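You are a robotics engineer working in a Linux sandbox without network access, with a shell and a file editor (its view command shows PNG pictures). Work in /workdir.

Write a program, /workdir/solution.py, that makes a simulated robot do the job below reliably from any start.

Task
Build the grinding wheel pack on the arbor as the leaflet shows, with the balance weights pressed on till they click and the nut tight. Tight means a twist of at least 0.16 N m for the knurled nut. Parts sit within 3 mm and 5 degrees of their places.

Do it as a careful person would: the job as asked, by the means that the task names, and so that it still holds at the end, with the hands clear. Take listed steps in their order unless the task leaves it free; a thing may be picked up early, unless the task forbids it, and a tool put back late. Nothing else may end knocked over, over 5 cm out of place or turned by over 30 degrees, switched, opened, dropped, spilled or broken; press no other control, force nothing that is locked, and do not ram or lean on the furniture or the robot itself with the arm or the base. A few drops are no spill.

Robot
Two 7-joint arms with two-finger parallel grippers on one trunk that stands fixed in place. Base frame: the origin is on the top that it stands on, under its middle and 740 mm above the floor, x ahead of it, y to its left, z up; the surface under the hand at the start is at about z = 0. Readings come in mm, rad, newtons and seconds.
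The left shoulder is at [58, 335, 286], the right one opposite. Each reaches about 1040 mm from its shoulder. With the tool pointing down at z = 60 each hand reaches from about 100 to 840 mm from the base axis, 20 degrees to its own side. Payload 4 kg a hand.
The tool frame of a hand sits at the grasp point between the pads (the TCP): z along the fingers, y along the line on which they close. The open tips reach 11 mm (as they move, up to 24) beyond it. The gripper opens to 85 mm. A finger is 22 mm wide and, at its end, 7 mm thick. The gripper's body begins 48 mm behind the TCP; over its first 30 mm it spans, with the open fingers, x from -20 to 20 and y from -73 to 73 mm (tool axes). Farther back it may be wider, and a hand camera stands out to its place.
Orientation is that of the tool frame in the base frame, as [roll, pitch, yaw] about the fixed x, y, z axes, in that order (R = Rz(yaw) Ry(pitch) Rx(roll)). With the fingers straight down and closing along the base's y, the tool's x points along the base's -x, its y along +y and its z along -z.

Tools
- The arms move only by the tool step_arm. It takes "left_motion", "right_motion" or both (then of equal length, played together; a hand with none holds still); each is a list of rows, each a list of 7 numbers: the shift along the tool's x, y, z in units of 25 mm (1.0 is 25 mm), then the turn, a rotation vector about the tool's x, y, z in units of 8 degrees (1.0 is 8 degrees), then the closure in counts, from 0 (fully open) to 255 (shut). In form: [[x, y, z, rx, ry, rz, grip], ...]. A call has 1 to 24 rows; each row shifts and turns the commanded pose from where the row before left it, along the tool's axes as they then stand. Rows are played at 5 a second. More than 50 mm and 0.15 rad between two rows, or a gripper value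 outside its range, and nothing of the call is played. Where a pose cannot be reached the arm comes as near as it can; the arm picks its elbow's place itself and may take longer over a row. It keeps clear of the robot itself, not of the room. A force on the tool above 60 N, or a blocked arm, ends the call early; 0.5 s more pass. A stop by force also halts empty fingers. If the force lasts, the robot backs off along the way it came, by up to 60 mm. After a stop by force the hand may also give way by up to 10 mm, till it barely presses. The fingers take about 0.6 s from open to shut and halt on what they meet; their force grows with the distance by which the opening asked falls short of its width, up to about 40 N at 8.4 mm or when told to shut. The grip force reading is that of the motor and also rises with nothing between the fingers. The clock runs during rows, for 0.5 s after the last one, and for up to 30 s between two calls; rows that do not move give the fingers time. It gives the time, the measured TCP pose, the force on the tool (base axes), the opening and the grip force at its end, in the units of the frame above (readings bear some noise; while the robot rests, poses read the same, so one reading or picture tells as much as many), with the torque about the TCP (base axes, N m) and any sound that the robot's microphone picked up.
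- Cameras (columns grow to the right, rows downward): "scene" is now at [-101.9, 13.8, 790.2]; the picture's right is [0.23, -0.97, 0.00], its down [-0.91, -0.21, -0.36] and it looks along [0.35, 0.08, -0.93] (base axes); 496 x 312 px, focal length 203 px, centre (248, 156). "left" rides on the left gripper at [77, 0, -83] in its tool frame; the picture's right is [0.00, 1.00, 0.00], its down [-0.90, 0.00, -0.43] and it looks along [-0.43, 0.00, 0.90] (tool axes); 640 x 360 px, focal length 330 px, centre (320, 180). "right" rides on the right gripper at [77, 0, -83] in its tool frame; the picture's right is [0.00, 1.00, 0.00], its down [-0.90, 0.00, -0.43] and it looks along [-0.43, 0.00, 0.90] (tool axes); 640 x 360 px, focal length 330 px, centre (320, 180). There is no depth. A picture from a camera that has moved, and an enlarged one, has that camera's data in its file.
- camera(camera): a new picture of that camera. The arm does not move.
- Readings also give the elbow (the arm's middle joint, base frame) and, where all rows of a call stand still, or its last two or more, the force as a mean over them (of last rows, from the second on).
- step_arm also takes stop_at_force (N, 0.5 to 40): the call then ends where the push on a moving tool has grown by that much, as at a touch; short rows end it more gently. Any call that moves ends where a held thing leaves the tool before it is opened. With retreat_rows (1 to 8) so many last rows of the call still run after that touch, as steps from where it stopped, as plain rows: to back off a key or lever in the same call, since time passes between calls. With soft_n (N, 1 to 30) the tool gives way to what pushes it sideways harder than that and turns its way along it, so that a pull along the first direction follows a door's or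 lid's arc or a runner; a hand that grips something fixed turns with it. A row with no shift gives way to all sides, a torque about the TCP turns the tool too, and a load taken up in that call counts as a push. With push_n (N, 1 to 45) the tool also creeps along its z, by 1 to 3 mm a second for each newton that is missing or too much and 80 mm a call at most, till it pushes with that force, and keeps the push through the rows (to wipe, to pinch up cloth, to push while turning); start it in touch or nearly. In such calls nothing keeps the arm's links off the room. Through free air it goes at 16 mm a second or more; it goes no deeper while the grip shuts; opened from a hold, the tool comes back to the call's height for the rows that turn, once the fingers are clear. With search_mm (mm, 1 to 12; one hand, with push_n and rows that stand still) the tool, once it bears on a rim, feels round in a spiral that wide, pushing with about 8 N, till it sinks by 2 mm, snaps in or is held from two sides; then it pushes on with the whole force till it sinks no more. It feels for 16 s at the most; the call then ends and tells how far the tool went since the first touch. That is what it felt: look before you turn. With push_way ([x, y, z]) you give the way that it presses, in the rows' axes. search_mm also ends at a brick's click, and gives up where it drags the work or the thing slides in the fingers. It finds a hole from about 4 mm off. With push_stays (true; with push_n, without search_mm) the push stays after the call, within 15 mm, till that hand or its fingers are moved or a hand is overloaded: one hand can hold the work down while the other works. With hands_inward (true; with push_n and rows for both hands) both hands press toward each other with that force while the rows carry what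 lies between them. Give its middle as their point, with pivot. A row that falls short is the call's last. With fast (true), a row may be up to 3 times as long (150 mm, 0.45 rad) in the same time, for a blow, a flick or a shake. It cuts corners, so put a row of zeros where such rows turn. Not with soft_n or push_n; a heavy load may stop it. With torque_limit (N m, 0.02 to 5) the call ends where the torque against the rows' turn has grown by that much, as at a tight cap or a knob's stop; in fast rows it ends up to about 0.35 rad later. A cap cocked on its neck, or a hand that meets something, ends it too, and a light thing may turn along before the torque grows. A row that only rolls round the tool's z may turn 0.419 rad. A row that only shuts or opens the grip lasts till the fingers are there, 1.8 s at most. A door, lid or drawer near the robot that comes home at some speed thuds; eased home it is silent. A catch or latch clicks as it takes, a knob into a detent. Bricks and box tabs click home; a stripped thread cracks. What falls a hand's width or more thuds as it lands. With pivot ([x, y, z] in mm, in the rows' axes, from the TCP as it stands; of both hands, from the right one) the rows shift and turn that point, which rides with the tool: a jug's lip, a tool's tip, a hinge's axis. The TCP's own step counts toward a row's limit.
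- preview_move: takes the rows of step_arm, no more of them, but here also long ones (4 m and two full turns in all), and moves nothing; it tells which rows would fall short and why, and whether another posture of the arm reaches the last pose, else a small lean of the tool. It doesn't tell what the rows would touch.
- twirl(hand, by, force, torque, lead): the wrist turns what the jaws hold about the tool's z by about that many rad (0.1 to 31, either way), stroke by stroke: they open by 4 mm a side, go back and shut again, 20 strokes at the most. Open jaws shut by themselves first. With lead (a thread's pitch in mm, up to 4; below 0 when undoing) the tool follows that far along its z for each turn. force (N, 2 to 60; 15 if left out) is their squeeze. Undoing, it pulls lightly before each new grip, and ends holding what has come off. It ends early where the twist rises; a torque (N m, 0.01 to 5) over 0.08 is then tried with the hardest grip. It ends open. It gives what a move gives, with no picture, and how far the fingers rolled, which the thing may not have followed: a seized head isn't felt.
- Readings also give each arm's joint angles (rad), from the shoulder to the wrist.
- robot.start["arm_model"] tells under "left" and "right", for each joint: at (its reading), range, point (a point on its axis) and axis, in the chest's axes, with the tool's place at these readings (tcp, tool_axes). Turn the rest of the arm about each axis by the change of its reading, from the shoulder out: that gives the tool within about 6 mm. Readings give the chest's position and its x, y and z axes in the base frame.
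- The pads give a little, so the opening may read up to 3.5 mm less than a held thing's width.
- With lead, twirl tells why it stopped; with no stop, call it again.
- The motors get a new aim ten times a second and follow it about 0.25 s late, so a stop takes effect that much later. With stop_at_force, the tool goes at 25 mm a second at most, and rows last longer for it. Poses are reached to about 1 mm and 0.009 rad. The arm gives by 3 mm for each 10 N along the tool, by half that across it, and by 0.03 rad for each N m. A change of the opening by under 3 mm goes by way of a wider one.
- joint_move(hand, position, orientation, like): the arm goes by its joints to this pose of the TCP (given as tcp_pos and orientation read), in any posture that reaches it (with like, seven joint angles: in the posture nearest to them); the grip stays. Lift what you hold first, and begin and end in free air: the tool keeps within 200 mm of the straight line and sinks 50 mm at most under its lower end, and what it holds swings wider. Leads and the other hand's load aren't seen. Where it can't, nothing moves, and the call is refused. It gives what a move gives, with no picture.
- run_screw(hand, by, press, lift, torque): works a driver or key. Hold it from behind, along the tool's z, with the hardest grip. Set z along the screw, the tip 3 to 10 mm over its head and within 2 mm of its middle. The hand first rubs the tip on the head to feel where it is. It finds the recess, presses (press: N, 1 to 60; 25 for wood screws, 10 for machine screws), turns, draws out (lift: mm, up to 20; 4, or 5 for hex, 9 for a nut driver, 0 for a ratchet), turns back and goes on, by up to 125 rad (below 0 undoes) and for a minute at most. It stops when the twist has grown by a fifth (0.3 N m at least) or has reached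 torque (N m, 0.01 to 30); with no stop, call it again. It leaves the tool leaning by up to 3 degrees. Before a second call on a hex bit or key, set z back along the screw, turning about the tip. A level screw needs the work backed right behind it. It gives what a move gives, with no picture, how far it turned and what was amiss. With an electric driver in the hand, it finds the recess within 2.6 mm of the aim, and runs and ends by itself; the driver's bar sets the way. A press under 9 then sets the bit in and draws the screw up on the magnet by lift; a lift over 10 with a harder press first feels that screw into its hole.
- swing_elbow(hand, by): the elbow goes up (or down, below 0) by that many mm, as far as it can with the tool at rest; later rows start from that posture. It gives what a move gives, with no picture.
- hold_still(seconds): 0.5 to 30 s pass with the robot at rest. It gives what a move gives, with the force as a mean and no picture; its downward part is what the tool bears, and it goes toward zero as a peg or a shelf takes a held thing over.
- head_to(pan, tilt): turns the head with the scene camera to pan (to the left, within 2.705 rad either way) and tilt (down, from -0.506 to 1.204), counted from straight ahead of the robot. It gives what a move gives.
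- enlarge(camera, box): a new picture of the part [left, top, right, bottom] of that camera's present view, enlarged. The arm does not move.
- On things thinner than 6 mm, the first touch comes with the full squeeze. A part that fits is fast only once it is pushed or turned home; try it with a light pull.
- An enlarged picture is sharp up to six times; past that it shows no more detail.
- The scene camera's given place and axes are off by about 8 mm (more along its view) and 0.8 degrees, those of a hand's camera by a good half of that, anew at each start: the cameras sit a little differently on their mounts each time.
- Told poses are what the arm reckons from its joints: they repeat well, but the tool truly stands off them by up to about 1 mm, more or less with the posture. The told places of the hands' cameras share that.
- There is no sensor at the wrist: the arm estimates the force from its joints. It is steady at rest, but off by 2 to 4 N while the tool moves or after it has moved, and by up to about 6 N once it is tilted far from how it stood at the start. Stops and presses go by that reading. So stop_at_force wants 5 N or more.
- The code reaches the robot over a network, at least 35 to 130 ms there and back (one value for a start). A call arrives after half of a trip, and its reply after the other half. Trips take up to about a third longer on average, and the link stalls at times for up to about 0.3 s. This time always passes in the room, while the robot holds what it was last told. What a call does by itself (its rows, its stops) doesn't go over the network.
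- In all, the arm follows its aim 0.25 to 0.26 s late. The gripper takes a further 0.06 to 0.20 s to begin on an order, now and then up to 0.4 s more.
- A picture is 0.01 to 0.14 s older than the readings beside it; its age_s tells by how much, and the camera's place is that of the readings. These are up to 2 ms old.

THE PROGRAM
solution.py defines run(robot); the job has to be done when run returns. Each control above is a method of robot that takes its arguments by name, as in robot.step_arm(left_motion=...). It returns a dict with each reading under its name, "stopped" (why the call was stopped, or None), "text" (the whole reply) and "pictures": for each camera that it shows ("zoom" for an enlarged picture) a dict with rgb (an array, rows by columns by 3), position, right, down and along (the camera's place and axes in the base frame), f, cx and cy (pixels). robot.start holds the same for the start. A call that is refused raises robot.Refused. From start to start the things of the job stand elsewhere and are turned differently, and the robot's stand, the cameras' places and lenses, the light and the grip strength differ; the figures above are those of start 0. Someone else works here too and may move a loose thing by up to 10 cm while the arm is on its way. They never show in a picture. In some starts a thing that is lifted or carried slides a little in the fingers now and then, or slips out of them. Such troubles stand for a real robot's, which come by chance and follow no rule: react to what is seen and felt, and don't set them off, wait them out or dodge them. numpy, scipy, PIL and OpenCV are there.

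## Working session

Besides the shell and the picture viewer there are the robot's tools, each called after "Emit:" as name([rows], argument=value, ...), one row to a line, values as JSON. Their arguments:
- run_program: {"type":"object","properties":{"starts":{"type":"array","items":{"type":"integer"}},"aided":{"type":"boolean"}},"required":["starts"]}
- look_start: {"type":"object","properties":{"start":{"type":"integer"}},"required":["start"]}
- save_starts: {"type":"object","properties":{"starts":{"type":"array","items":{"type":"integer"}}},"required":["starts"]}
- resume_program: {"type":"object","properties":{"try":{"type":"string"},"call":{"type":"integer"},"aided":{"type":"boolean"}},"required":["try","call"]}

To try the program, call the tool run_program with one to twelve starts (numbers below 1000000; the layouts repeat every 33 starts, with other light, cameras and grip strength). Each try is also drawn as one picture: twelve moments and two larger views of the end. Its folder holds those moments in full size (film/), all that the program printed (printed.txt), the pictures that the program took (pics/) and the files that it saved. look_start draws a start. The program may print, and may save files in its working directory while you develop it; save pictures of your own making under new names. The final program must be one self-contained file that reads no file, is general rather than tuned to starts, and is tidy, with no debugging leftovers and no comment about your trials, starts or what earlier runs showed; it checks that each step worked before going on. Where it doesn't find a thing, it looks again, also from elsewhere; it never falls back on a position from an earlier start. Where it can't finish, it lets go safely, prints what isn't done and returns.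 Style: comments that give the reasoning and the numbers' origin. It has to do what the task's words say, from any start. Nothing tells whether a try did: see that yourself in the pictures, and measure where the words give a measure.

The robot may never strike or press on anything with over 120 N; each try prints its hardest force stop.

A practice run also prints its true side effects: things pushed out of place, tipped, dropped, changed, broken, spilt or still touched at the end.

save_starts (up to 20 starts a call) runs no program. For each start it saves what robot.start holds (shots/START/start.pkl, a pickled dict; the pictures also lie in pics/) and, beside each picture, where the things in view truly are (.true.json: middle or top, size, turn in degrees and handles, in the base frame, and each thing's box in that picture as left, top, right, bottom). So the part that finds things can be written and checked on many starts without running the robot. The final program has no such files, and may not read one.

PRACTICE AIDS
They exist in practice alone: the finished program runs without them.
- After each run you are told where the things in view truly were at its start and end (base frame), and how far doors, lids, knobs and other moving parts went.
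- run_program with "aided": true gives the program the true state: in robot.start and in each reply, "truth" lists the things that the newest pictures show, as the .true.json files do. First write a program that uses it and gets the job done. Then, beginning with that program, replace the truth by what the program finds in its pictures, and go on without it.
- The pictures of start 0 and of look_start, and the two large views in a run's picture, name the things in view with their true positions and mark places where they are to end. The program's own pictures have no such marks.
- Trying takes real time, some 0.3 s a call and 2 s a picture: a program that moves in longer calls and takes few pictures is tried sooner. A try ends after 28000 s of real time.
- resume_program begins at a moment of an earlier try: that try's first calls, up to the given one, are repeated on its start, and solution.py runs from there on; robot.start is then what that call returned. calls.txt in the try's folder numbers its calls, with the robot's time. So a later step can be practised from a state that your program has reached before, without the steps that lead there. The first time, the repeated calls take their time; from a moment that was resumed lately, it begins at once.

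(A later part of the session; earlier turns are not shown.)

```bash
cd /workdir; sed -n 262,354p dev/p7_job.py
```

```text
        if np.linalg.norm(np.cross(shift, sight)) < 1.2 and abs(shift @ sight) < 18 / kind.radius:
            found.at -= sight * (shift @ sight)
        load.at, load.axes = (found.at - hand.tcp) @ hand.axes, hand.axes.T @ found.axes

    def measure_pack(self, hand):
        """The pack's pose as this hand sees it past its load, which shares the errors of its own place."""
        world = self.world
        give = [world.doubt + 2, world.doubt + 2, 1, 0.003, 0.003, 0.03]    # it stands square on the table
        screens = [(hand.load.thing.kind, hand.foot - world.arbor)]
        found = hand.measure(world.pack(), world.arbor, np.eye(3), give, world.doubt + 4, screens,
                             past_fingers=True)
        if found.support < 0.3:     # a wrong fit finds less; with the pale cream wheel on top, half is usual
            raise Trouble("the pack does not look as it should")
        world.arbor, world.doubt = found.at * (1, 1, 0), 0.0
        return found

    # -- Choosing hand and grasp --------------------------------------------------------

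    def way_up(self, thing, axes):
        """The way to and from a part, per mm of height: straight up, but along the fingers near the pack."""
        from_axis = np.linalg.norm((thing.middle - self.world.arbor)[:2])
        under = thing.floor < COLLAR_Z - 5 and from_axis < 50 + thing.reach
        return axes[..., 2] / np.minimum(axes[..., 2:, 2], -0.5) if under else UP

    def table_options(self, hand, load, place, headings, tcp, axes):
        """Picking up or setting down: from a view of the place, to 25 mm over it, then down."""
        over = tcp + 25 * self.way_up(place, axes)
        return rate(Room(self.world, hand, place.floor, but=load.thing), hand, headings,
                    np.stack([over - 60 * axes[..., 2], over, tcp]), axes, load.opening)

    def seat_options(self, hand, load, seat, headings=HEADINGS):
        """Seating: from a view of the seat past the part, over the seat, then down."""
        foot = self.world.arbor + seat.offset
        aside = foot * (1, 1, 0) + (TIP_Z + 14) * UP - (load.gap / 2 + 26) * level(headings)
        feet = np.stack(np.broadcast_arrays(aside, foot * (1, 1, 0) + seat.entry * UP, foot))
        return rate(Room(self.world, hand, foot[2], but=load.thing), hand, headings,
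                    *load.upright(feet, headings), load.opening)

    def choices(self, thing, seat, grasps=onward_grasps):
        """The best way for each hand and grasp to pick up a part and, if it is to, to seat it."""
        for hand, (load, extra) in product(self.hands, grasps(thing)):
            tcp, axes, raised = load.picks(HEADINGS)
            slant = abs(axes[:, 2, 1])      # the fingers have to close within 12 degrees of level
            fits = (raised < 5) & (slant < 0.21) & (axes[:, 2, 2] < -0.45)
            if not fits.any():
                continue
            picks = self.table_options(hand, load, thing, HEADINGS, tcp, axes)
            cost = np.where(fits, picks.cost + raised + 20 * slant + extra, np.inf)
            if load.rest is None and cost.min() < np.inf:
                seating = self.seat_options(hand, load, seat).cost
                if thing.kind.pins:
                    # Its pins have to end at set headings, so pick and seating go in pairs.
                    shift = round((self.world.front - thing.spin) / HEADINGS[1])
                    cost += np.tile(np.roll(seating, -shift).reshape(3, -1).min(0), 3)
                else:
                    cost += seating.min()
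            # A hand that is already there, to within 13 degrees and 45 mm, had best go on.
            ready = ((axes * hand.axes).sum((1, 2)) > 2.95) & (
                np.linalg.norm(tcp + 25 * self.way_up(thing, axes) - 60 * axes[..., 2] - hand.tcp, axis=1) < 45)
            cost += 1.0 * (hand.parked and not hand.other.parked) - 5.0 * ready
            if cost.min() < np.inf:
                i = cost.argmin()
                yield Choice(cost[i], hand, load, HEADINGS[i], picks.joints[i], ready[i])

    def choose(self, things, seat):
        for grasps in (onward_grasps, shifting_grasps):
            choices = [choice for thing in things for choice in self.choices(thing, seat, grasps)]
            if choices:
                return min(choices, key=lambda choice: choice.cost)
        return None

    def rests(self, hand):
        """(part, posture) for free places round the arbor where this hand can set its load down."""
        load, thing = hand.load, hand.load.thing
        # Far enough from the pack for the hand, and with room for a finger and more all round.
        spots = np.vstack([self.world.arbor + radius * level(HEADINGS) for radius in (130, 170)])
        spots = spots[Room(self.world, hand).distance(spots) > thing.kind.radius + 45]
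        for spot in sorted(spots, key=lambda spot: np.linalg.norm(spot - hand.tcp)):
            places = [thing.laid(spot, load.rest or 0.0, heading) for heading in HEADINGS]
            poses = load.poses(np.array([p.at for p in places]), np.array([p.axes for p in places]))
            options = self.table_options(hand, load, places[0], HEADINGS, *poses)
            yield from ((places[i], options.joints[i]) for i in options.cost.argsort()[:6] if options.cost[i] < 15)

    # -- Handling -----------------------------------------------------------------------

    def pick(self, hand, load, heading):
        """From the view of the part to holding it well up."""
        world, thing = self.world, load.thing
        tcp, axes, _ = load.picks(heading)
        way, tilt = self.way_up(thing, axes), 0.03 if thing.lean else 0.002
        hand.tried.append((tcp, axes))
        hand.go(tcp + (thing.top - thing.floor + 14) * way, axes)
        for _ in range(3):
```

```bash
cd /workdir; cat dev/p5_plan.py; cat dev/p2_room.py
```

```text
# ---------------------------------------------------------------------------------------
# Planning
# ---------------------------------------------------------------------------------------

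SWIVELS = np.array([0, -20, 20, -40, 40, -60, 60]) * DEG
PARK = np.array([0.0, 0.05, 0.0, 0.95, 0.0, 1.85, 0.0])    # folded, the hand 580 mm over the table
SPAN = (262.0, 722.0)   # the elbow allows 243 to 735 mm from shoulder to wrist
SPARE_GAP = 14.0        # the fingers open this much wider than a part to go round it
# Tilts of the grasp and what they cost.  At 35 degrees the palm passes the shaft and the
# camera looks straight down the bore; twirl needs the fingers along the nut's axis.
DISC_TILTS = {35 * DEG: 0.0, 45 * DEG: 0.8, 25 * DEG: 0.8, 0.0: 1.5, 55 * DEG: 2.5}
TILTS = {WEIGHT: {35 * DEG: 0.0, 25 * DEG: 0.3, 45 * DEG: 1.0, 0.0: 2.0}, NUT: {0.0: 0.0}}


@dataclass
class Load:
    """A part in the fingers: its foot and its axes in the tool frame."""
    thing: Thing
    at: np.ndarray
    axes: np.ndarray
    gap: float
    rest: float = None      # if it can't go to its seat in this grasp: the lean to set it down at
    spare: float = SPARE_GAP
    attempts: int = 0       # to seat it

    @classmethod
    def planned(cls, thing, tilt):
        """The grasp at this tilt from its axis, with the pads' lowest corner at the kind's grip_z."""
        gap = 2 * thing.kind.radius
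        tip, axes = tip_reach(gap), tool_axes(0.0, tilt).T
        up, corner = axes[:, 2], np.array([-11.0, 0.0, tip])
        # Only the low corner of a leaning pad reaches a flat part, so the part's axis goes there.
        through = np.array([-5.7 * min(1.0, tilt / (25 * DEG)), 0.0, tip - 5.3])
        return cls(thing, through + up * ((corner - through) @ up - thing.kind.grip_z), axes, gap)

    @classmethod
    def turning(cls, thing, tilt, lean, rest):
        """A grasp that takes the part up at one lean and lays it down at another, both in quarter turns."""
        kind, axes, hull = thing.kind, tool_axes(0.0, tilt), rims(thing.pieces())
        # The middle of the pads' front edge goes 8 mm past the middle of the widest stretch,
        # unless a corner would then come within 1 mm of the table in either pose.  That leaves
        # too little of a weight to hold, so a weight is let fall for the last 3 mm.
        edge = np.mean(kind.solids[-1][2:]) * UP + 8 * axes[:, 2]
        for angle, clear in ((lean, 1.0), (rest, -3.0 if kind is WEIGHT else 1.0)):
            down = -UP @ about(1, angle)
            edge -= down * max(0.0, edge @ down + 11 * abs(axes[:, 0] @ down) + clear - (hull @ down).max())
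        return cls(thing, tip_reach(2 * kind.radius) * UP - edge @ axes, axes.T, 2 * kind.radius, rest)

    @classmethod
    def by_ends(cls, thing, side, aside, past):
        """A lying part between its ends; the pads' front edge goes past its axis, aside of their middle."""
        height = thing.kind.height
        axes = np.array([[0, side, 0], [0, 0, side], [1, 0, 0]], float)
        return cls(thing, np.array([aside, -side * height / 2, tip_reach(height) - past]), axes, height, 90 * DEG)

    opening = property(lambda self: self.gap + self.spare)

    def poses(self, feet, frames):
        """TCP places and tool axes that give the part these feet and axes."""
        axes = frames @ self.axes.T
        return feet - axes @ self.at, axes

    def upright(self, feet, headings):
        return self.poses(feet, about(2, headings))

    def picks(self, headings):
        """TCP places and tool axes round the part as it lies, and how far its floor has raised them."""
        thing, half = self.thing, self.opening / 2 + 7      # a finger is 7 mm thick and 22 wide
        tcp, axes = self.poses(thing.at, thing.axes @ about(2, headings))
        lowest = tcp[..., 2] + axes[..., 2, 2] * tip_reach(self.gap) - abs(axes[..., 2, :2]) @ (11, half)
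        raised = np.maximum(thing.floor + 0.8 - lowest, 0)
        return tcp + raised[..., None] * UP, axes, raised

    def balls(self):
        kind = self.thing.kind
        middle = self.at + self.axes[:, 2] * kind.height / 2
        return np.vstack([finger_balls(self.gap), [*middle, np.hypot(kind.radius, kind.height / 2)]])


def onward_grasps(thing):
    """(load, cost) for the grasps that take a part to its seat or turn it toward standing."""
    if thing.lean < 50 * DEG:       # standing, or propped on a neighbour
        return [(Load.planned(thing, tilt), cost) for tilt, cost in TILTS.get(thing.kind, DISC_TILTS).items()]
    # A part is turned by a quarter at a time, the hand going from 55 degrees on one side of the
    # plumb line to 35 on the other; more would put the camera on the table.
    if thing.lean > 130 * DEG:
        turns = [(145, 180, 90), (-125, 180, -90)]
    else:
        turns = [(55, 90, 0), (-35, -90, 0)] + [(145, 90, 180), (-125, -90, 180)] * thing.either_way
    return [(Load.turning(thing, *np.radians(angles)), 0.0) for angles in turns]


def shifting_grasps(thing):
    """(load, cost) for the grasps that only take a part out of a tight spot, as it lies."""
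    lean = round(thing.lean / (90 * DEG)) * 90
    tilts = [tilt for tilt in range(-180, 180, 15) if abs(abs(tilt) - lean) < 50]
    loads = [Load.turning(thing, *np.radians([tilt, *np.copysign([lean, lean], tilt)])) for tilt in tilts]
    if lean == 90:
        loads += [Load.by_ends(thing, *how) for how in product((-1, 1), (-7, -2, 6), (4, -2.5))]
    return [(replace(load, spare=8.0), 0.0) for load in loads]


@dataclass
class Options:
    """For each heading of a job at one place: its cost and the posture to begin it in."""
    headings: np.ndarray
    cost: np.ndarray
    joints: np.ndarray

    def best(self):
        i = self.cost.argmin()
        return self.headings[i], self.joints[i]


def rate(room, hand, headings, tcps, axes, gap):
    """Rates going through tool places (step, heading, 3) with these axes (heading, 3, 3)."""
    arm, options = hand.arm, Options(headings, np.full(len(axes), np.inf), np.zeros((len(axes), 7)))
    near = room.hand_clearance(tcps, axes, finger_balls(gap)).min(0)
    span = arm.span(tcps, axes)
    spare = np.minimum(span - SPAN[0], SPAN[1] - span).min(0)

    def count(poses):
        """How many of these tool poses lie within 60 mm and 18 degrees (a trace of 2.9) of each way."""
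        return sum((np.linalg.norm(tcps - tcp, axis=-1).min(0) < 60) & ((axes * rot).sum((1, 2)) > 2.9)
                   for tcp, rot in poses)

    fits = (near > 1.5) & (spare > 0) & (count(hand.refused) == 0)      # the tool may stand 1 mm off its pose
    if not fits.any():
        return options
    postures = arm.inverse(tcps[:, fits, None], axes[fits, None], SWIVELS)  # branch, step, heading, swivel
    slack = arm.slack(postures).min(1)
    links = room.arm_clearance(postures[0]).min(0)
    smooth = abs(np.diff(postures, axis=1)).max((1, -1)) < 1.2
    first = postures[:, 0]
    # Each margin costs the more the thinner it is; plain postures near the present one are cheap.
    cost = (0.4 / (slack.clip(0) + 0.05) + 30 / (links.clip(0) + 10) + abs(SWIVELS)
            + abs(first) @ [0.1, 0, 0.25, 0, 0.25, 0, 0.15] + 0.2 * abs(first - hand.joints).max(-1))
    cost = np.where((slack > 0.12) & (links > 0) & smooth, cost, np.inf)
    cost, first = (np.moveaxis(a, 1, 0).reshape(fits.sum(), -1, *a.shape[3:]) for a in (cost, first))
    options.cost[fits] = cost.min(1) + 30 / (near[fits] + 2) + 20 / (spare[fits] + 10)
    # One failure may be chance; after two, another way is worth its cost.
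    options.cost += 6 * np.maximum(count(hand.tried) - 1, 0)
    options.joints[fits] = first[np.arange(len(first)), cost.argmin(1)]
    return options


def route(room, start, goal, extra):
    """Postures that lead from start to goal by straight joint moves, or None."""
    # The way keeps 15 mm clear, the TCP 120 mm up and the elbow off its limit, but it need
    # not keep more room than its ends have.
    arm, ends = room.arm, np.array([start, goal])
    margin = min(15.0, room.clearance(ends, extra).min() - 3)
    lowest = min(120.0, arm.forward(ends)[2][:, 2].min() - 15)
    folded = min(250.0, arm.span(*arm.forward(ends)[2:]).min() - 1)

    def free(a, b, samples):
        line = a[..., None, :] + (b - a)[..., None, :] * np.linspace(0, 1, samples)[:, None]
        _, _, tcp, axes = arm.forward(line)
        clear = room.clearance(line, extra) > margin
        return (clear & (tcp[..., 2] > lowest) & (arm.span(tcp, axes) > folded)).all(-1)

    def surely_free(path):
        """Sampled every 0.02 rad, which is 20 mm at full reach."""
        return all(free(a, b, int(abs(b - a).max() / 0.02) + 3) for a, b in zip(path, path[1:]))

    def length(*path):
        """How far the hand and the elbow travel; sampled, since straight joint moves swing out."""
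        line = np.concatenate([np.linspace(a, b, 6) for a, b in zip(path, path[1:])])
        elbow, _, tcp, _ = arm.forward(line)
        steps = [np.linalg.norm(np.diff(p, axis=0), axis=-1).sum(0) for p in (tcp, elbow, line)]
        return steps[0] + 0.3 * steps[1] + 60 * steps[2]

    if surely_free(ends):
        return [goal]
    # Detours: postures strewn round the straight move and toward the parked one, ever wider.
    random = np.random.default_rng(0)
    for spread in (0.12, 0.25, 0.5):
        share, rise = random.random((2, 300, 1))
        vias = start + (goal - start) * (1.4 * share - 0.2).clip(0, 1)
        vias[:, 1::2] += ((PARK * arm.sign - vias) * rise * 2 * spread)[:, 1::2]
        vias = (vias + random.normal(0, spread, vias.shape)).clip(arm.low + 0.1, arm.high - 0.1)
        vias = vias[room.clearance(vias, extra) > 25]
        starts, goals = np.broadcast_to(start, vias.shape), np.broadcast_to(goal, vias.shape)
        out, back = free(starts, vias, 14), free(vias, goals, 14)
        paths = [[start, via, goal] for via in vias[out & back]]
        if not paths and out.any() and back.any():
            a, b = random.choice(vias[out], 150), random.choice(vias[back], 150)
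            paths = [[start, p, q, goal] for p, q, ok in zip(a, b, free(a, b, 14)) if ok]
        for path in sorted(paths, key=lambda path: length(*path))[:20]:
            if surely_free(path):
                return path[1:]
    return None


def legs(arm, start, goal):
    """Splits a straight joint move so that joint_move has no cause to take another way."""
    line = np.linspace(start, goal, 11)
    tcp = arm.forward(line)[2]
    bulge = np.linalg.norm(tcp - np.linspace(tcp[0], tcp[-1], 11), axis=1).max()
    # Half of what joint_move allows itself: 200 mm off the line and 50 mm under its lower end.
    if bulge < 100 and tcp[:, 2].min() > min(tcp[0, 2], tcp[-1, 2]) - 25 and abs(goal - start).max() < 2:
        return [goal]
    return legs(arm, start, line[5]) + legs(arm, line[5], goal)


# ---------------------------------------------------------------------------------------
# Clearance: the robot keeps clear of itself but not of the room, so the room is modelled
# ---------------------------------------------------------------------------------------

# Gripper and wrist as balls (x, y, z, radius; tool frame), sized from the data sheet and
# from what one hand's camera shows of the other hand.
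HAND_BALLS = np.array(
    [(x, y, -61, 13) for x in (-8, 8) for y in (-20, 0, 20)]                    # palm
    + [(0, y, -82, 21) for y in (-54, -35, 35, 54)]                             # knuckles
    + [(0, 0, -105, 42), (-42, 0, -104, 30), (55, 0, -115, 24), (82, 0, -103, 29)]  # body, camera
    + [(52, y, -146, 38) for y in (-22, 22)]
    + [(0, 0, z, 54) for z in (-150, -195, -240, -280)], float)
LINK_RADIUS = 70.0      # the links are 45 to 50 mm; the rest covers the elbow's own wandering


def finger_balls(gap):
    """The fingers as balls: pads of 22 by 7 mm, as on the data sheet, and the links behind them."""
    tip, half = tip_reach(gap), gap / 2
    one = ([(x, half + 3.6, tip - z, 4.5) for x in (-7, 0, 7) for z in (4, 11)]
           + [(x, half + 8, tip - z, 9) for x in (-4, 4) for z in (20, 32)]
           + [(0, half + 16, tip - 48, 16), (0, half / 2 + 36, -55, 18)]
           + [(x, half / 2 + 9, -48, 9) for x in (-11, 11)])
    return np.array(one + [(x, -y, z, r) for x, y, z, r in one], float)


def rod_distance(points, a, b):
    along = b - a
    share = ((points - a) * along).sum(-1, keepdims=True) / (along * along).sum(-1, keepdims=True)
    return np.linalg.norm(points - a - np.clip(share, 0, 1) * along, axis=-1)


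class Room:
    """All that one arm must not touch.

    Things that end below floor are left out, as is the thing to be grasped: fingertips
    are meant to come within a millimetre or two of those.
    """

    def __init__(self, world, hand, floor=0.0, but=None, idle_joints=None):
        self.world, self.arm = world, hand.arm
        # Upright cylinders (x, y, radius, top): trunk, arm bases, arbor, pack and loose parts.
        posts = [(0, 0, 85, 135)] + [(*h.arm.shoulder[:2], 62, 340) for h in (hand, hand.other)]
        for kind, offset in world.pack():
            x, y, z = world.arbor + offset
            posts += [(x, y, outer + world.doubt, z + top) for _, outer, _, top in kind.solids]
        posts += [(*t.middle[:2], t.reach + t.doubt, t.top) for t in world.loose if t is not but]
        self.floor = floor + 3      # a measured floor may be that far off
        self.posts = np.array([p for p in posts if p[3] > self.floor], float)
        # The bench stands against a wall, a good 150 mm behind the leaflet and clear of the arms.
        self.to_wall = -level(world.front)
        self.wall = max(self.to_wall[:2] @ world.leaflet[:2] + 150,
                        *(self.to_wall @ h.arm.shoulder + 115 for h in (hand, hand.other)))
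        elbow, wrist, tcp, _ = hand.other.arm.forward(hand.other.home if idle_joints is None else idle_joints)
        # Rods (end, end, radius): the neck up to the head camera, and the idle arm.
        self.rods = [(np.array([0, 0, 140.0]), np.array([-100, 0, 790.0]), 55),
                     (hand.other.arm.shoulder, elbow, 55), (elbow, wrist, 55), (wrist, tcp, 100)]

    def distance(self, points):
        """Distance from points (..., 3) to the nearest obstacle but the table."""
        # The leaflet's place is unsure; but a brush against its foot can't tip it.
        nearest = np.minimum(self.world.leaflet_distance(points) - (points[..., 2] / 5).clip(0, UNSURE),
                             self.wall - points @ self.to_wall)
        for a, b, radius in self.rods:
            nearest = np.minimum(nearest, rod_distance(points, a, b) - radius)
        low = points[..., 2] < 450      # the posts end well below that
        spots, posts = points[low], np.full(low.sum(), np.inf)
        for x, y, radius, top in self.posts:
            out, over = np.hypot(spots[:, 0] - x, spots[:, 1] - y) - radius, spots[:, 2] - top
            posts = np.minimum(posts, np.hypot(np.maximum(out, 0), np.maximum(over, 0)))
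        if self.floor < PLATE[2]:
            spots = abs((spots - self.world.arbor) @ about(2, self.world.front))
            outside = np.maximum(spots - (PLATE[0] / 2, PLATE[1] / 2, PLATE[2]), 0)
            posts = np.minimum(posts, np.linalg.norm(outside, axis=-1))
        nearest[low] = np.minimum(nearest[low], posts)
        return nearest

    def hand_clearance(self, tcp, axes, extra):
        """Clearance of the hand with extra balls (fingers, load), for arrays of poses."""
        balls = np.vstack([HAND_BALLS, extra])
        points = tcp[..., None, :] + balls[:, :3] @ np.swapaxes(axes, -1, -2)
        table = (points[..., 2] - balls[:, 3])[..., :len(HAND_BALLS)]
        return np.minimum((self.distance(points) - balls[:, 3]).min(-1), table.min(-1))

    def arm_clearance(self, joints):
        """Clearance of upper arm and forearm, and of the hand from its own upper arm."""
        elbow, wrist, tcp, axes = self.arm.forward(joints)
        shoulder = self.arm.shoulder
        points = np.stack([shoulder + (elbow - shoulder) * s for s in (0.5, 0.75, 1.0)]
                          + [elbow + (wrist - elbow) * s for s in (0.25, 0.5, 0.75, 1.0)], -2)
        links = np.minimum(self.distance(points), points[..., 2] - 60).min(-1) - LINK_RADIUS
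        hand = tcp[..., None, :] + HAND_BALLS[:, :3] @ np.swapaxes(axes, -1, -2)
        own = rod_distance(hand, shoulder, elbow[..., None, :]) - HAND_BALLS[:, 3] - 60
        return np.minimum(links, own.min(-1))

    def clearance(self, joints, extra):
        _, _, tcp, axes = self.arm.forward(joints)
        return np.minimum(self.hand_clearance(tcp, axes, extra), self.arm_clearance(joints))
```

```bash
cd /workdir; cat dev/p6_hand.py; cat dev/p9_debug.py
```

```text
# ---------------------------------------------------------------------------------------
# A hand with its arm and camera
# ---------------------------------------------------------------------------------------

class Slipped(Trouble):
    """The part has left the fingers somewhere over the spot."""

    def __init__(self, kind, spot):
        super().__init__(f"the {kind.name} slipped out of the fingers")
        self.kind, self.spot = kind, spot


class Declined(Trouble):
    """The robot would not carry out a call."""


class Link:
    """Passes calls to the robot and keeps its latest readings."""

    def __init__(self, robot):
        self.robot, self.state = robot, robot.start
        self.clicks = 0         # counted over all calls, as a catch may take a moment after the push

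    def __call__(self, tool, **arguments):
        try:
            reply = getattr(self.robot, tool)(**arguments)
        except self.robot.Refused as refusal:
            raise Declined(f"{tool} was refused: {refusal}") from None
        self.clicks += "snap" in str(reply.get("heard"))
        if "left_tcp_pos" in reply:
            self.state = reply
        return reply

    def picture(self, camera):
        return self("camera", camera=camera)["pictures"][camera]

    def enlarged(self, camera, wide, low, high):
        """The picture of at least the pixel box low to high of that camera's wide view."""
        size = wide.size * np.clip(((high - low) / wide.size).max(), 1 / 6, 1)      # sharp up to six times
        corner = ((low + high - size) / 2).clip(0, wide.size - size)
        box = [float(v) for v in (*corner, *(corner + size))]
        return self("enlarge", camera=camera, box=box)["pictures"]["zoom"]


class Hand:
    def __init__(self, link, side):
        self.link, self.side = link, side
        self.arm = Arm(link.state["arm_model"][side], link.state["chest position"])
        self.home = PARK * self.arm.sign
        self.other = None
        self.lens = link.state["pictures"][side]
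        self.mount = fit_mount(self.lens, self.gap)
        self.counts = 0
        self.load = None
        self.refused = []       # tool poses that the arm could not take
        self.tried = []         # those of each pick and seating in the present step

    tcp = property(lambda self: np.array(self.link.state[self.side + "_tcp_pos"], float))
    joints = property(lambda self: np.array(self.link.state[self.side + "_joint angles"], float))
    gap = property(lambda self: float(self.link.state[self.side + "_finger_gap"]))

    @property
    def axes(self):
        return Rotation.from_euler("xyz", self.link.state[self.side + "_orientation"]).as_matrix()

    @property
    def foot(self):
        """Where the foot of the held part is."""
        return self.tcp + self.axes @ self.load.at

    @property
    def parked(self):
        return np.linalg.norm(self.tcp - self.arm.forward(self.home)[2]) < 20

    def act(self, tool, **arguments):
        start, reply = self.tcp, self.link(tool, **arguments)
        # The pads give by up to 3.5 mm; a smaller opening than that means empty fingers.
        if self.load and self.gap < self.load.gap - 5:
            kind, self.load = self.load.thing.kind, None
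            raise Slipped(kind, (start + self.tcp) / 2 * (1, 1, 0))
        return reply

    def rows(self, rows, **options):
        rows = [[*(float(v) for v in row), self.counts] for row in rows]
        return self.act("step_arm", **{self.side + "_motion": rows}, **options)

    def rest(self, count=3, **options):
        return self.rows(np.zeros((count, 6)), **options)

    def move(self, tcp, axes=None, step=20.0, **options):
        """Goes in a straight line, step mm to a row; tells whether it met something."""
        start, shift = self.axes, tcp - self.tcp
        spin = np.zeros(3) if axes is None else Rotation.from_matrix(start.T @ axes).as_rotvec()
        n = int(max(np.linalg.norm(shift) / step, np.linalg.norm(spin) / 0.1)) + 1
        # A row counts in units of 25 mm and 8 degrees, and a call takes 24 of them.
        rows = [[*(shift / n @ start @ turn(spin * i / n) / 25), *(spin / n / (8 * DEG))] for i in range(n)]
        for i in range(0, n, 24):
            if self.rows(rows[i:i + 24], **options)["stopped"]:
                return True
        return False

    def go(self, tcp, axes=None, step=20.0):
        """A move through free air, which has to arrive; the arm does so to about 1 mm."""
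        met = self.move(tcp, axes, step)
        if not met and np.linalg.norm(self.tcp - tcp) > 2.5:
            met = self.move(tcp, axes, step)    # after a press the rows start from an aim that lay off
        if met or np.linalg.norm(self.tcp - tcp) > 5:
            self.refused.append((tcp, self.axes if axes is None else axes))
            raise Trouble(f"the {self.side} hand did not get where it was sent")

    def open_to(self, gap):
        self.counts = int(np.clip(round(255 * (1 - gap / 85)), 0, 255))
        self.rest(1)

    def twirl(self, by, torque, **options):
        """Turns what stands between the fingers; tells whether the twist rose to that torque."""
        reply = self.act("twirl", hand=self.side, by=float(by), torque=torque, **options)
        self.counts = int(255 * (1 - self.gap / 85))
        return "torque" in str(reply["stopped"])

    def travel(self, room, goal):
        balls = self.load.balls() if self.load else finger_balls(self.gap)
        path = route(room, self.joints, goal, balls)
        if path is None:
            # Either end may be at fault: the next attempt shuns this goal and starts with more room.
            self.refused.append(self.arm.forward(goal)[2:])
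            places = self.tcp + 30 * np.vstack([UP, UP + level(HEADINGS)])
            self.move(places[room.hand_clearance(places, self.axes, balls).argmax()])
            raise Trouble(f"the {self.side} arm has no free way")
        self.follow(path)

    def follow(self, path):
        for via in path:
            for joints in legs(self.arm, self.joints, via):
                self.swing(joints)

    def swing(self, joints, halvings=3):
        """One joint move.  Near a straight wrist the robot finds its way only over short ones."""
        _, _, tcp, axes = self.arm.forward(joints)
        try:
            reply = self.act("joint_move", hand=self.side, position=tcp.tolist(), like=joints.tolist(),
                             orientation=Rotation.from_matrix(axes).as_euler("xyz").tolist())
        except Declined:
            if halvings == 0:
                self.refused.append((tcp, axes))
                raise
            self.swing((self.joints + joints) / 2, halvings - 1)
            self.swing(joints, halvings - 1)
            return
        if reply["stopped"]:
            raise Trouble(f"the {self.side} arm was stopped: {reply['stopped']}")

    @property
    def camera_pose(self):
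        """From the TCP and the measured mount: the told place is off by several mm."""
        return self.tcp + self.axes @ self.mount.at, self.axes @ self.mount.axes

    def view(self, points=None, border=6.0):
        """A picture, enlarged round the points with a border of so many mm if they are given."""
        eye, axes = self.camera_pose
        if points is None:
            return View.of(self.link.picture(self.side), eye, axes)
        wide = View.of(self.lens, eye, axes)
        points = points.reshape(-1, 3)
        pixels = wide.project(points)
        extra = border * wide.f / np.linalg.norm(points - eye, axis=1).min()
        picture = self.link.enlarged(self.side, wide, pixels.min(0) - extra, pixels.max(0) + extra)
        return View.of(picture, eye, axes)

    def view_of(self, thing, reach):
        """A picture of all the space that a part may fill, however it lies."""
        size = np.hypot(thing.kind.radius, thing.kind.height / 2)
        return self.view(thing.middle + size * np.vstack([level(HEADINGS), UP, -UP]), reach + 2)

    def sees(self, points):
        """Which of the points the fingers leave in the camera's view."""
        balls = finger_balls(self.gap)
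        middles = self.tcp + balls[:, None, :3] @ self.axes.T
        return (rod_distance(middles, self.camera_pose[0], points) > balls[:, 3:]).all(0)

    def measure(self, pieces, at, axes, give, reach, screens=(), past_fingers=False):
        """Fits pieces that are expected at this pose, in a picture enlarged round them."""
        def model(eye):
            points, tangents = outline(pieces, eye, screens)
            seen = self.sees(at + points @ axes.T) if past_fingers else slice(None)
            return points[seen], tangents[seen]

        view = self.view(at + outline(pieces, (self.camera_pose[0] - at) @ axes, screens)[0] @ axes.T, reach + 2)
        found = fit(view, model, at, axes, give, reach)
        if reach > 8:   # a long search treats the shape as flat, so a short one from its result follows
            found = better_fit(found, fit(view, model, found.at * (1, 1, 0) + at * UP, axes, give, 4.0))
        return found


# ---- development only ----
import pickle as _pk
from PIL import Image as _Im
np.set_printoptions(precision=2, suppress=True, linewidth=200)
import builtins as _b
_log = open('log.txt', 'w')
def print(*a):
    _b.print(*a, file=_log, flush=True)
    if str(a[0]).startswith(('Trouble', 'Giving', 'Not done', 'Done', '!')): _b.print(*(str(x)[:110] for x in a))
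_fit0, _call0, _n, _quiet = fit, Link.__call__, [0], [0]
def _show(view, points, text, **more):
    _n[0] += 1
    im = view.rgb.astype(np.uint8).copy()
    for u, v in view.project(points) - .5:
        if abs(u) < 1e4 and abs(v) < 1e4: cv2.circle(im, (int(u * 16), int(v * 16)), 6, (255, 0, 255), -1, cv2.LINE_AA, 4)
    cv2.putText(im, f"{_n[0]} {text}", (5, 22), 0, .7, (255, 255, 0), 2)
    _Im.fromarray(im).save(f"fit{_n[0]:03d}.jpg", quality=88)
    _pk.dump(dict(rgb=view.rgb.astype(np.uint8), eye=view.eye, axes=view.axes, f=view.f, centre=view.centre, **more), open(f"fit{_n[0]:03d}.pkl", "wb"))
def fit(view, model, at, axes, give, reach):
    f = _fit0(view, model, at, axes, give, reach)
    if np.any(view.eye) and not _quiet[0]:
        _show(view, f.at + model((view.eye - f.at) @ f.axes)[0] @ f.axes.T, f"{f.support:.2f}", at=at, rot=axes, give=give, reach=reach)
        print(f"   fit{_n[0]:03d} sup {f.support:.2f} at {f.at} moved {f.at - at} turned {Rotation.from_matrix(axes.T @ f.axes).as_rotvec() / DEG}")
    return f
def _say(t): return f"{t.kind.name}{'*' * t.marked} mid {t.middle} floor {t.floor:.1f} lean {t.lean / DEG:.0f} head {heading_of(t.axes[:, 2]) / DEG:.0f} spin {t.spin / DEG:.0f}"
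_pose0 = find_pose
def find_pose(view, guess, reach):
    _quiet[0] = 1
    t, f = _pose0(view, guess, reach)
    _quiet[0] = 0
    _show(view, t.at + outline(t.pieces(), (view.eye - t.at) @ t.axes)[0] @ t.axes.T, f"{f.support:.2f} lean {t.lean / DEG:.0f}",
          kind=guess.kind.name, at=guess.at, rot=guess.axes, reach=reach)
    print(f"   pose{_n[0]:03d} sup {f.support:.2f} n {f.length:.0f} {_say(t)} from {guess.middle} reach {reach:.0f}")
    return t, f
def _call(self, tool, **a):
    try: r = _call0(self, tool, **a)
    except Declined as e:
        print('   REFUSED', tool, str(e)[:200], a.get('hand'), np.array(a.get('position', 0)), np.array(a.get('like', 0))); raise
    _n.append(0)
    h = a.get('hand') or ('left' if 'left_motion' in a else 'right' if 'right_motion' in a else None)
    if h:
        known = ('left', 'right', 'chest', 'head', 'pict', 'truth', 'text', 'time')
        opts = {k: v for k, v in a.items() if k not in ('hand', 'left_motion', 'right_motion', 'position', 'orientation', 'like')}
        print(f"  #{len(_n) - 1} {r['time_s']} {tool} {h[0]} {opts or ''} {r[h + '_tcp_pos']} F{r[h + '_contact_force']} T{r[h + '_wrist_torque'][2]} gap {r[h + '_finger_gap']}/{r[h + '_grasp_force']}",
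              {k: str(v).replace('stopped in row', 'row').replace('the force on the tool changed by as much as was asked', 'force').split('; the comm')[0][:150] for k, v in r.items() if not k.startswith(known + ('stopped in', 'stopped (')) and v} or '',
              f"dq {abs(np.array(r[h + '_joint angles']) - a['like']).max():.2f}" if 'like' in a else '')
    return r
Link.__call__ = _call

_scan0 = Job.scan
def _scan(self, hand=None, wanted=None):
    _scan0(self, hand, wanted)
    print('   scan', hand and hand.side, self.world.arbor, [(t.kind.name[:9], *np.round(t.middle[:2]).astype(int).tolist(), round(float(t.doubt))) for t in self.world.loose])
Job.scan = _scan
_choose0 = Job.choose
def _choose(self, things, seat):
    c = _choose0(self, things, seat)
    if c is None: print('   no plan', [(_say(t), t.doubt) for t in self.world.loose]); return c
    print('   plan', c.hand.side, _say(c.load.thing), 'tilt %.0f' % (np.arctan2(c.load.axes[2, 0], -c.load.axes[2, 2]) / DEG), 'cost %.1f' % c.cost, 'phi %.0f' % (c.heading / DEG), 'rest', c.load.rest and round(c.load.rest / DEG), 'gap', c.load.gap, c.load.spare, 'ready' * int(c.ready))
    return c
Job.choose = _choose
_hc0 = has_colour
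def has_colour(view, thing, table):
    ok = _hc0(view, thing, table)
    if not ok: print('   wrong colour')
    _pk.dump((table, thing.at, thing.axes, ok), open(f"col{_n[0]:03d}.pkl", "wb"))
    return ok
_survey0 = Job.survey
def _survey(self):
    _survey0(self)
    print('   world', self.world.arbor, 'front %.1f' % (self.world.front / DEG), 'leaflet', np.array(self.world.leaflet), 'mounts', [round(h.mount.support, 2) for h in self.hands])
Job.survey = _survey
```

```bash
cd /workdir; cat dev/p1_geom.py
```

```text
"""Builds the grinding wheel pack on the arbor as its leaflet shows.

Both arms are parked and the head camera maps the table.  Each part is then fetched by
the arm and grasp that a clearance model likes best, measured in the fingers, lined up
with its place in the same picture, lowered by touch and checked.  A step that fails
raises Trouble; the hands then back off, the map is renewed and the step is taken again.

Lengths are in mm, angles in rad, forces in N; places are in the base frame unless
a name says "tool".
"""
from collections import Counter
from contextlib import suppress
from dataclasses import dataclass, field, replace
from functools import partial
from itertools import chain, islice, product

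import cv2
import numpy as np
from scipy import ndimage
from scipy.spatial import cKDTree
from scipy.spatial.transform import Rotation

UP = np.array([0.0, 0.0, 1.0])
DEG = np.pi / 180
HEADINGS = np.arange(24) * 15 * DEG
THIRDS = np.arange(3) * 120 * DEG
STILL = 1e-6    # the give of a freedom that a fit is not to use
SIDES = ("left", "right")


class Trouble(Exception):
    """A step went wrong in a way that another attempt may mend."""


class GiveUp(Exception):
    """The job can't be taken any further."""


# ---------------------------------------------------------------------------------------
# The things of the job.  Sizes are measured in enlarged hand camera pictures.
# ---------------------------------------------------------------------------------------

@dataclass(frozen=True)
class Kind:
    """A turned shape; z counts from its foot."""
    name: str
    radius: float
    height: float
    edges: tuple        # (radius, z) of the circles that show as edges
    solids: tuple       # (inner radius, outer radius, z from, z to), to tell what hides what
    grip_z: float = 1.5     # the fingertips end this far above the foot
    support: float = 0.35   # the least share of its edges that a fit has to find
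    two_way: bool = True    # both ends look alike
    pins: bool = False

    def __repr__(self):
        return self.name


def ring(name, radius, height, bore=8.25, mouth=9.05, label=(), **more):
    """A ring whose bore widens to the mouth and whose rims are chamfered by 0.45 mm."""
    face = [(radius - 0.45, 0.0), (radius, 0.55), (mouth, 0.0), (bore, 0.8)] + [(r, 0.0) for r in label]
    return Kind(name, radius, height, tuple(face + [(r, height - z) for r, z in face]),
                ((bore, radius, 0.0, height),), **more)


BACK = ring("back flange", 22.0, 9.0)
SPACER = ring("spacer ring", 18.0, 9.0)
GREEN = ring("green wheel", 29.15, 13.0, mouth=9.35, label=[20.15])
PINK = replace(GREEN, name="pink wheel")
CREAM = replace(GREEN, name="cream wheel", support=0.25)    # bright light washes out its label and chamfers
BLUE = ring("balance flange", 29.05, 10.0, two_way=False, pins=True)
WEIGHT = ring("balance weight", 6.0, 14.0, bore=2.7, mouth=3.45, grip_z=3.0)
NUT = Kind("knurled nut", 16.0, 30.0,
           ((15.5, 30.0), (15.85, 29.25), (7.15, 30.0), (6.3, 29.0), (15.85, 16.3), (15.4, 15.6),
            (12.45, 15.6), (12.45, 0.5), (11.95, 0.0), (7.15, 0.0), (6.3, 1.0)),
           ((6.3, 12.45, 0.0, 15.6), (6.3, 15.85, 15.6, 30.0)), grip_z=17.0, two_way=False)

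# Steps 2 to 8 of the leaflet, from the bottom up; step 9 is the weights, step 10 the nut.
STACK = (BACK, GREEN, SPACER, PINK, SPACER, CREAM, BLUE)

PLATE = (90.0, 110.0, 12.0)             # the arbor's base; x points to its lettered long side
COLLAR_Z, TIP_Z = 42.0, 132.0           # the shoulder that bears the pack, and the thread's end
ARBOR = Kind("arbor", 26.0, TIP_Z,
             ((5.0, TIP_Z), (8.0, 115.7), (13.7, COLLAR_Z), (14.0, 32.0), (26.0, 25.0), (26.0, 12.0)),
             ((0.0, 26.0, 12.0, 26.0), (0.0, 14.0, 28.0, COLLAR_Z),
              (0.0, 8.0, COLLAR_Z, 115.7), (0.0, 5.6, 115.7, TIP_Z - 1.0)))
SCREW = Kind("plate screw", 4.3, 2.0, ((4.3, 1.0),), ((0.0, 4.3, 0.0, 1.5),))
SCREWS = np.array([(x, y, PLATE[2]) for x in (-34, 34) for y in (-44, 44)])
PIN = Kind("pin", 2.5, 8.0, ((1.7, 8.0), (2.5, 7.2)), ((0.0, 2.5, 0.0, 8.0),))
PIN_CIRCLE = 23.0                       # the three pins stand 120 degrees apart on this radius
LEAFLET = (420.0, 193.0, 265.0)         # width, depth and height of the tent-shaped card
SURE, UNSURE = 2.0, 12.0                # how far a place may be off after a close look, and from the head


@dataclass(eq=False)
class Thing:
    """A loose part: the middle of its foot, and its own axes with z from foot to top."""
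    kind: Kind
    at: np.ndarray
    doubt: float = UNSURE               # how far its place may be off
    spin: float = 0.0                   # the balance flange only: heading of a pin in its own axes
    axes: np.ndarray = field(default_factory=partial(np.eye, 3))
    marked: bool = False                # its ends look alike, but which is which is known and matters

    either_way = property(lambda self: self.kind.two_way and not self.marked)
    hull = property(lambda self: self.at + rims(self.pieces()) @ self.axes.T)
    middle = property(lambda self: self.at + self.axes[:, 2] * self.kind.height / 2)
    reach = property(lambda self: np.linalg.norm((self.hull - self.middle)[:, :2], axis=1).max())
    floor = property(lambda self: self.hull[:, 2].min())
    top = property(lambda self: self.hull[:, 2].max())
    lean = property(lambda self: np.arccos(self.axes[2, 2].clip(-1, 1)))

    def laid(self, spot, lean=0.0, heading=0.0):
        """The part with its middle over the spot and its lowest point at the spot's height."""
        thing = replace(self, at=np.zeros(3), axes=about(2, heading) @ about(1, lean))
        thing.at = spot - (*thing.middle[:2], thing.floor)
        return thing

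    def flipped(self):
        return replace(self, at=2 * self.middle - self.at, axes=self.axes @ about(1, np.pi))

    def apart(self, other):
        return np.linalg.norm((self.middle - other.middle)[:2])

    def overlaps(self, other, margin):
        return self.apart(other) < self.kind.radius + other.kind.radius + margin

    def pieces(self):
        """Its shape as (kind, offset from the foot) pieces."""
        pins = PIN_CIRCLE * level(self.spin + THIRDS) + BLUE.height * UP if self.kind.pins else ()
        return [(self.kind, np.zeros(3))] + [(PIN, pin) for pin in pins]

    def spin_in(self, axes):
        """The heading of its pin in other axes."""
        return heading_of(self.axes @ level(self.spin) @ axes)


@dataclass
class World:
    arbor: np.ndarray = None            # foot of the arbor's axis
    doubt: float = 30.0                 # how far that may be off
    front: float = 0.0                  # heading of the plate's lettered long side
    leaflet: tuple = None               # x, y and the heading from its face to its back
    loose: list = field(default_factory=list)
    built: list = field(default_factory=list)   # discs on the arbor, from the bottom up
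    pin_angle: float = None             # heading of pin 0, once the balance flange is on
    weights: int = 0                    # how many pins bear their weight
    nut_z: float = None                 # height of the nut's foot, once it is on the thread
    tight: bool = False

    @property
    def stack_top(self):
        return COLLAR_Z + sum(kind.height for kind in self.built)

    def leaflet_distance(self, points):
        """The card's face leans back by 30 degrees; all behind it counts as card."""
        x, y, heading = self.leaflet
        width, depth, height = LEAFLET
        behind, beside, z = np.moveaxis((points - (x, y, 0)) @ about(2, heading), -1, 0)
        face = z * np.sin(30 * DEG) - (behind + depth / 2) * np.cos(30 * DEG)
        return np.hypot((abs(beside) - width / 2).clip(0), np.maximum(face, z - height).clip(0))

    def hulls(self):
        """Point sets that enclose all that is known to stand on the table."""
        width, depth, height = LEAFLET
        tent = [(x * depth / 2, y * width / 2, height * (x == 0)) for x in (-1, 0, 1) for y in (-1, 1)]
        plate = np.array(list(product((-0.5, 0.5), (-0.5, 0.5), (0, 1)))) * PLATE
        return [(*self.leaflet[:2], 0) + tent @ about(2, self.leaflet[2]).T,
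                self.arbor + plate @ about(2, self.front).T, self.arbor + rims(self.pack()[:1] + self.pack()[5:]),
                *(thing.hull for thing in self.loose)]

    def missing(self, kind):
        """How many parts of a kind are neither on the arbor nor known to lie about."""
        wanted = STACK[len(self.built):] + (WEIGHT,) * (3 - self.weights) + (NUT,) * (self.nut_z is None)
        return wanted.count(kind) - sum(thing.kind is kind for thing in self.loose)

    def pin(self, number):
        """The foot of a pin, from the arbor's foot."""
        return PIN_CIRCLE * level(self.pin_angle + THIRDS[number]) + self.stack_top * UP

    def pack(self):
        """The arbor and what is on it, as (kind, offset from the arbor's foot) pieces."""
        feet = COLLAR_Z + np.cumsum([0] + [kind.height for kind in self.built])
        pieces = [(ARBOR, np.zeros(3))] + [(SCREW, about(2, self.front) @ screw) for screw in SCREWS]
        pieces += [(kind, z * UP) for kind, z in zip(self.built, feet)]
        if BLUE in self.built:
            pieces += [(WEIGHT if n < self.weights else PIN, self.pin(n)) for n in range(3)]
        return pieces if self.nut_z is None else pieces + [(NUT, self.nut_z * UP)]


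# ---------------------------------------------------------------------------------------
# Geometry
# ---------------------------------------------------------------------------------------

def unit(v):
    return v / np.linalg.norm(v, axis=-1, keepdims=True)


def wrap(angle, period=2 * np.pi):
    return (angle + period / 2) % period - period / 2


def level(heading):
    """The level unit vector(s) of that heading."""
    return np.stack([np.cos(heading), np.sin(heading), np.zeros_like(heading)], -1)


def heading_of(vector):
    return np.arctan2(vector[1], vector[0])


def rims(pieces):
    """Points on the rims of (kind, offset) pieces."""
    circle = level(HEADINGS)
    return np.vstack([offset + outer * circle + z * UP
                      for kind, offset in pieces for _, outer, *ends in kind.solids for z in ends])


def turn(vector):
    return Rotation.from_rotvec(vector).as_matrix()


def about(axis, angle):
    """Turn matrices about the y (1) or z (2) axis, for an array of angles."""
    i, j = (axis + 1) % 3, (axis + 2) % 3
    m = np.zeros(np.shape(angle) + (3, 3))
    m[..., axis, axis] = 1
    m[..., i, i] = m[..., j, j] = np.cos(angle)
    m[..., j, i] = np.sin(angle)
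    m[..., i, j] = -np.sin(angle)
    return m


def tool_axes(heading, tilt):
    """Fingers down but leaning by tilt toward heading, closing level, the camera on top."""
    return about(2, heading) @ about(1, -np.asarray(tilt)) @ np.diag([1.0, -1.0, -1.0])


def tip_reach(gap):
    """How far the fingertips stand beyond the TCP.

    The pads ride on 57 mm links, which gives the data sheet's 11 mm open and 24 mm shut.
    """
    return np.sqrt(57.15 ** 2 - (gap / 2 - 5.8) ** 2) - 33.5


def split_zyz(m):
    """Both sets of z-y-z angles of the turn matrices m, stacked on a new first axis."""
    first = np.arctan2(m[..., 1, 2], m[..., 0, 2])
    second = np.arccos(np.clip(m[..., 2, 2], -1, 1))
    third = np.arctan2(m[..., 2, 1], -m[..., 2, 0])
    return wrap(np.stack([np.stack([first, second, third], -1),
                          np.stack([first + np.pi, -second, third + np.pi], -1)]))


class Arm:
    """The arm as shoulder, elbow and wrist; leaving out its side offsets costs some 7 mm."""

    def __init__(self, model, chest):
        # Undo the present joint angles: the arm then points straight up, and its lengths can be read off.
        rot, shift, axes, points = np.eye(3), np.array(chest, float), [], []
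        for axis, point, angle in zip(model["axis"], model["point"], model["at"]):
            axes.append(rot @ axis)
            points.append(rot @ point + shift)
            back = turn(-angle * unit(np.array(axis)))
            shift = shift + rot @ (point - back @ point)
            rot = rot @ back
        self.sign = np.sign([axis[2 - i % 2] for i, axis in enumerate(axes)])
        self.shoulder = np.array([*points[0][:2], points[1][2]])
        self.upper = points[3][2] - points[1][2]
        self.fore = points[5][2] - points[3][2]
        self.hand = (rot @ model["tcp"] + shift)[2] - points[5][2]
        self.mount = np.round(rot @ np.array(model["tool_axes"]).T)
        self.low, self.high = np.array(model["range"]).T

    def frames(self, joints):
        """The frame behind each joint, for an array of postures."""
        angles, rot, frames = np.asarray(joints) * self.sign, np.eye(3), []
        for i in range(7):
            rot = rot @ about(2 - i % 2, angles[..., i])
            frames.append(rot)
        return frames

    def forward(self, joints):
        """Elbow, wrist, TCP and tool axes, for an array of postures."""
        frames = self.frames(joints)
        elbow = self.shoulder + self.upper * frames[1][..., 2]
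        wrist = elbow + self.fore * frames[3][..., 2]
        return elbow, wrist, wrist + self.hand * frames[6][..., 2], frames[6] @ self.mount

    def span(self, tcp, axes):
        """Distance from shoulder to wrist for these tool poses."""
        return np.linalg.norm(tcp - self.hand * axes[..., 2] - self.shoulder, axis=-1)

    def inverse(self, tcp, axes, swivel):
        """The four postures (first axis) for tool poses with the elbow swivelled from up."""
        reach = tcp - self.hand * axes[..., 2] - self.shoulder
        span = np.linalg.norm(reach, axis=-1, keepdims=True)
        way = reach / span
        span = np.clip(span, abs(self.upper - self.fore) + 1, self.upper + self.fore - 0.1)
        top = unit(UP - way * way[..., 2:])
        out = (np.cos(swivel)[..., None] * top + np.sin(swivel)[..., None] * np.cross(way, top))
        along = (span ** 2 + self.upper ** 2 - self.fore ** 2) / (2 * span)
        elbow = way * along + out * np.sqrt(self.upper ** 2 - along ** 2)
        upper, fore = unit(elbow), unit(way * span - elbow)
        hinge = unit(np.cross(upper, fore))
        bend = np.arccos(np.clip((upper * fore).sum(-1), -1, 1))
        frame = np.stack([np.cross(hinge, upper), hinge, upper], -1)
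        first = split_zyz(frame)
        last = split_zyz(np.swapaxes(frame @ about(1, bend), -1, -2) @ axes @ self.mount.T)
        return np.stack([np.concatenate([a, bend[..., None], b], -1)
                         for a in first for b in last]) * self.sign

    def slack(self, joints):
        """The least room that a roll or pitch joint has left; span() covers the elbow."""
        return np.delete(np.minimum(joints - self.low, self.high - joints), 3, -1).min(-1)
```

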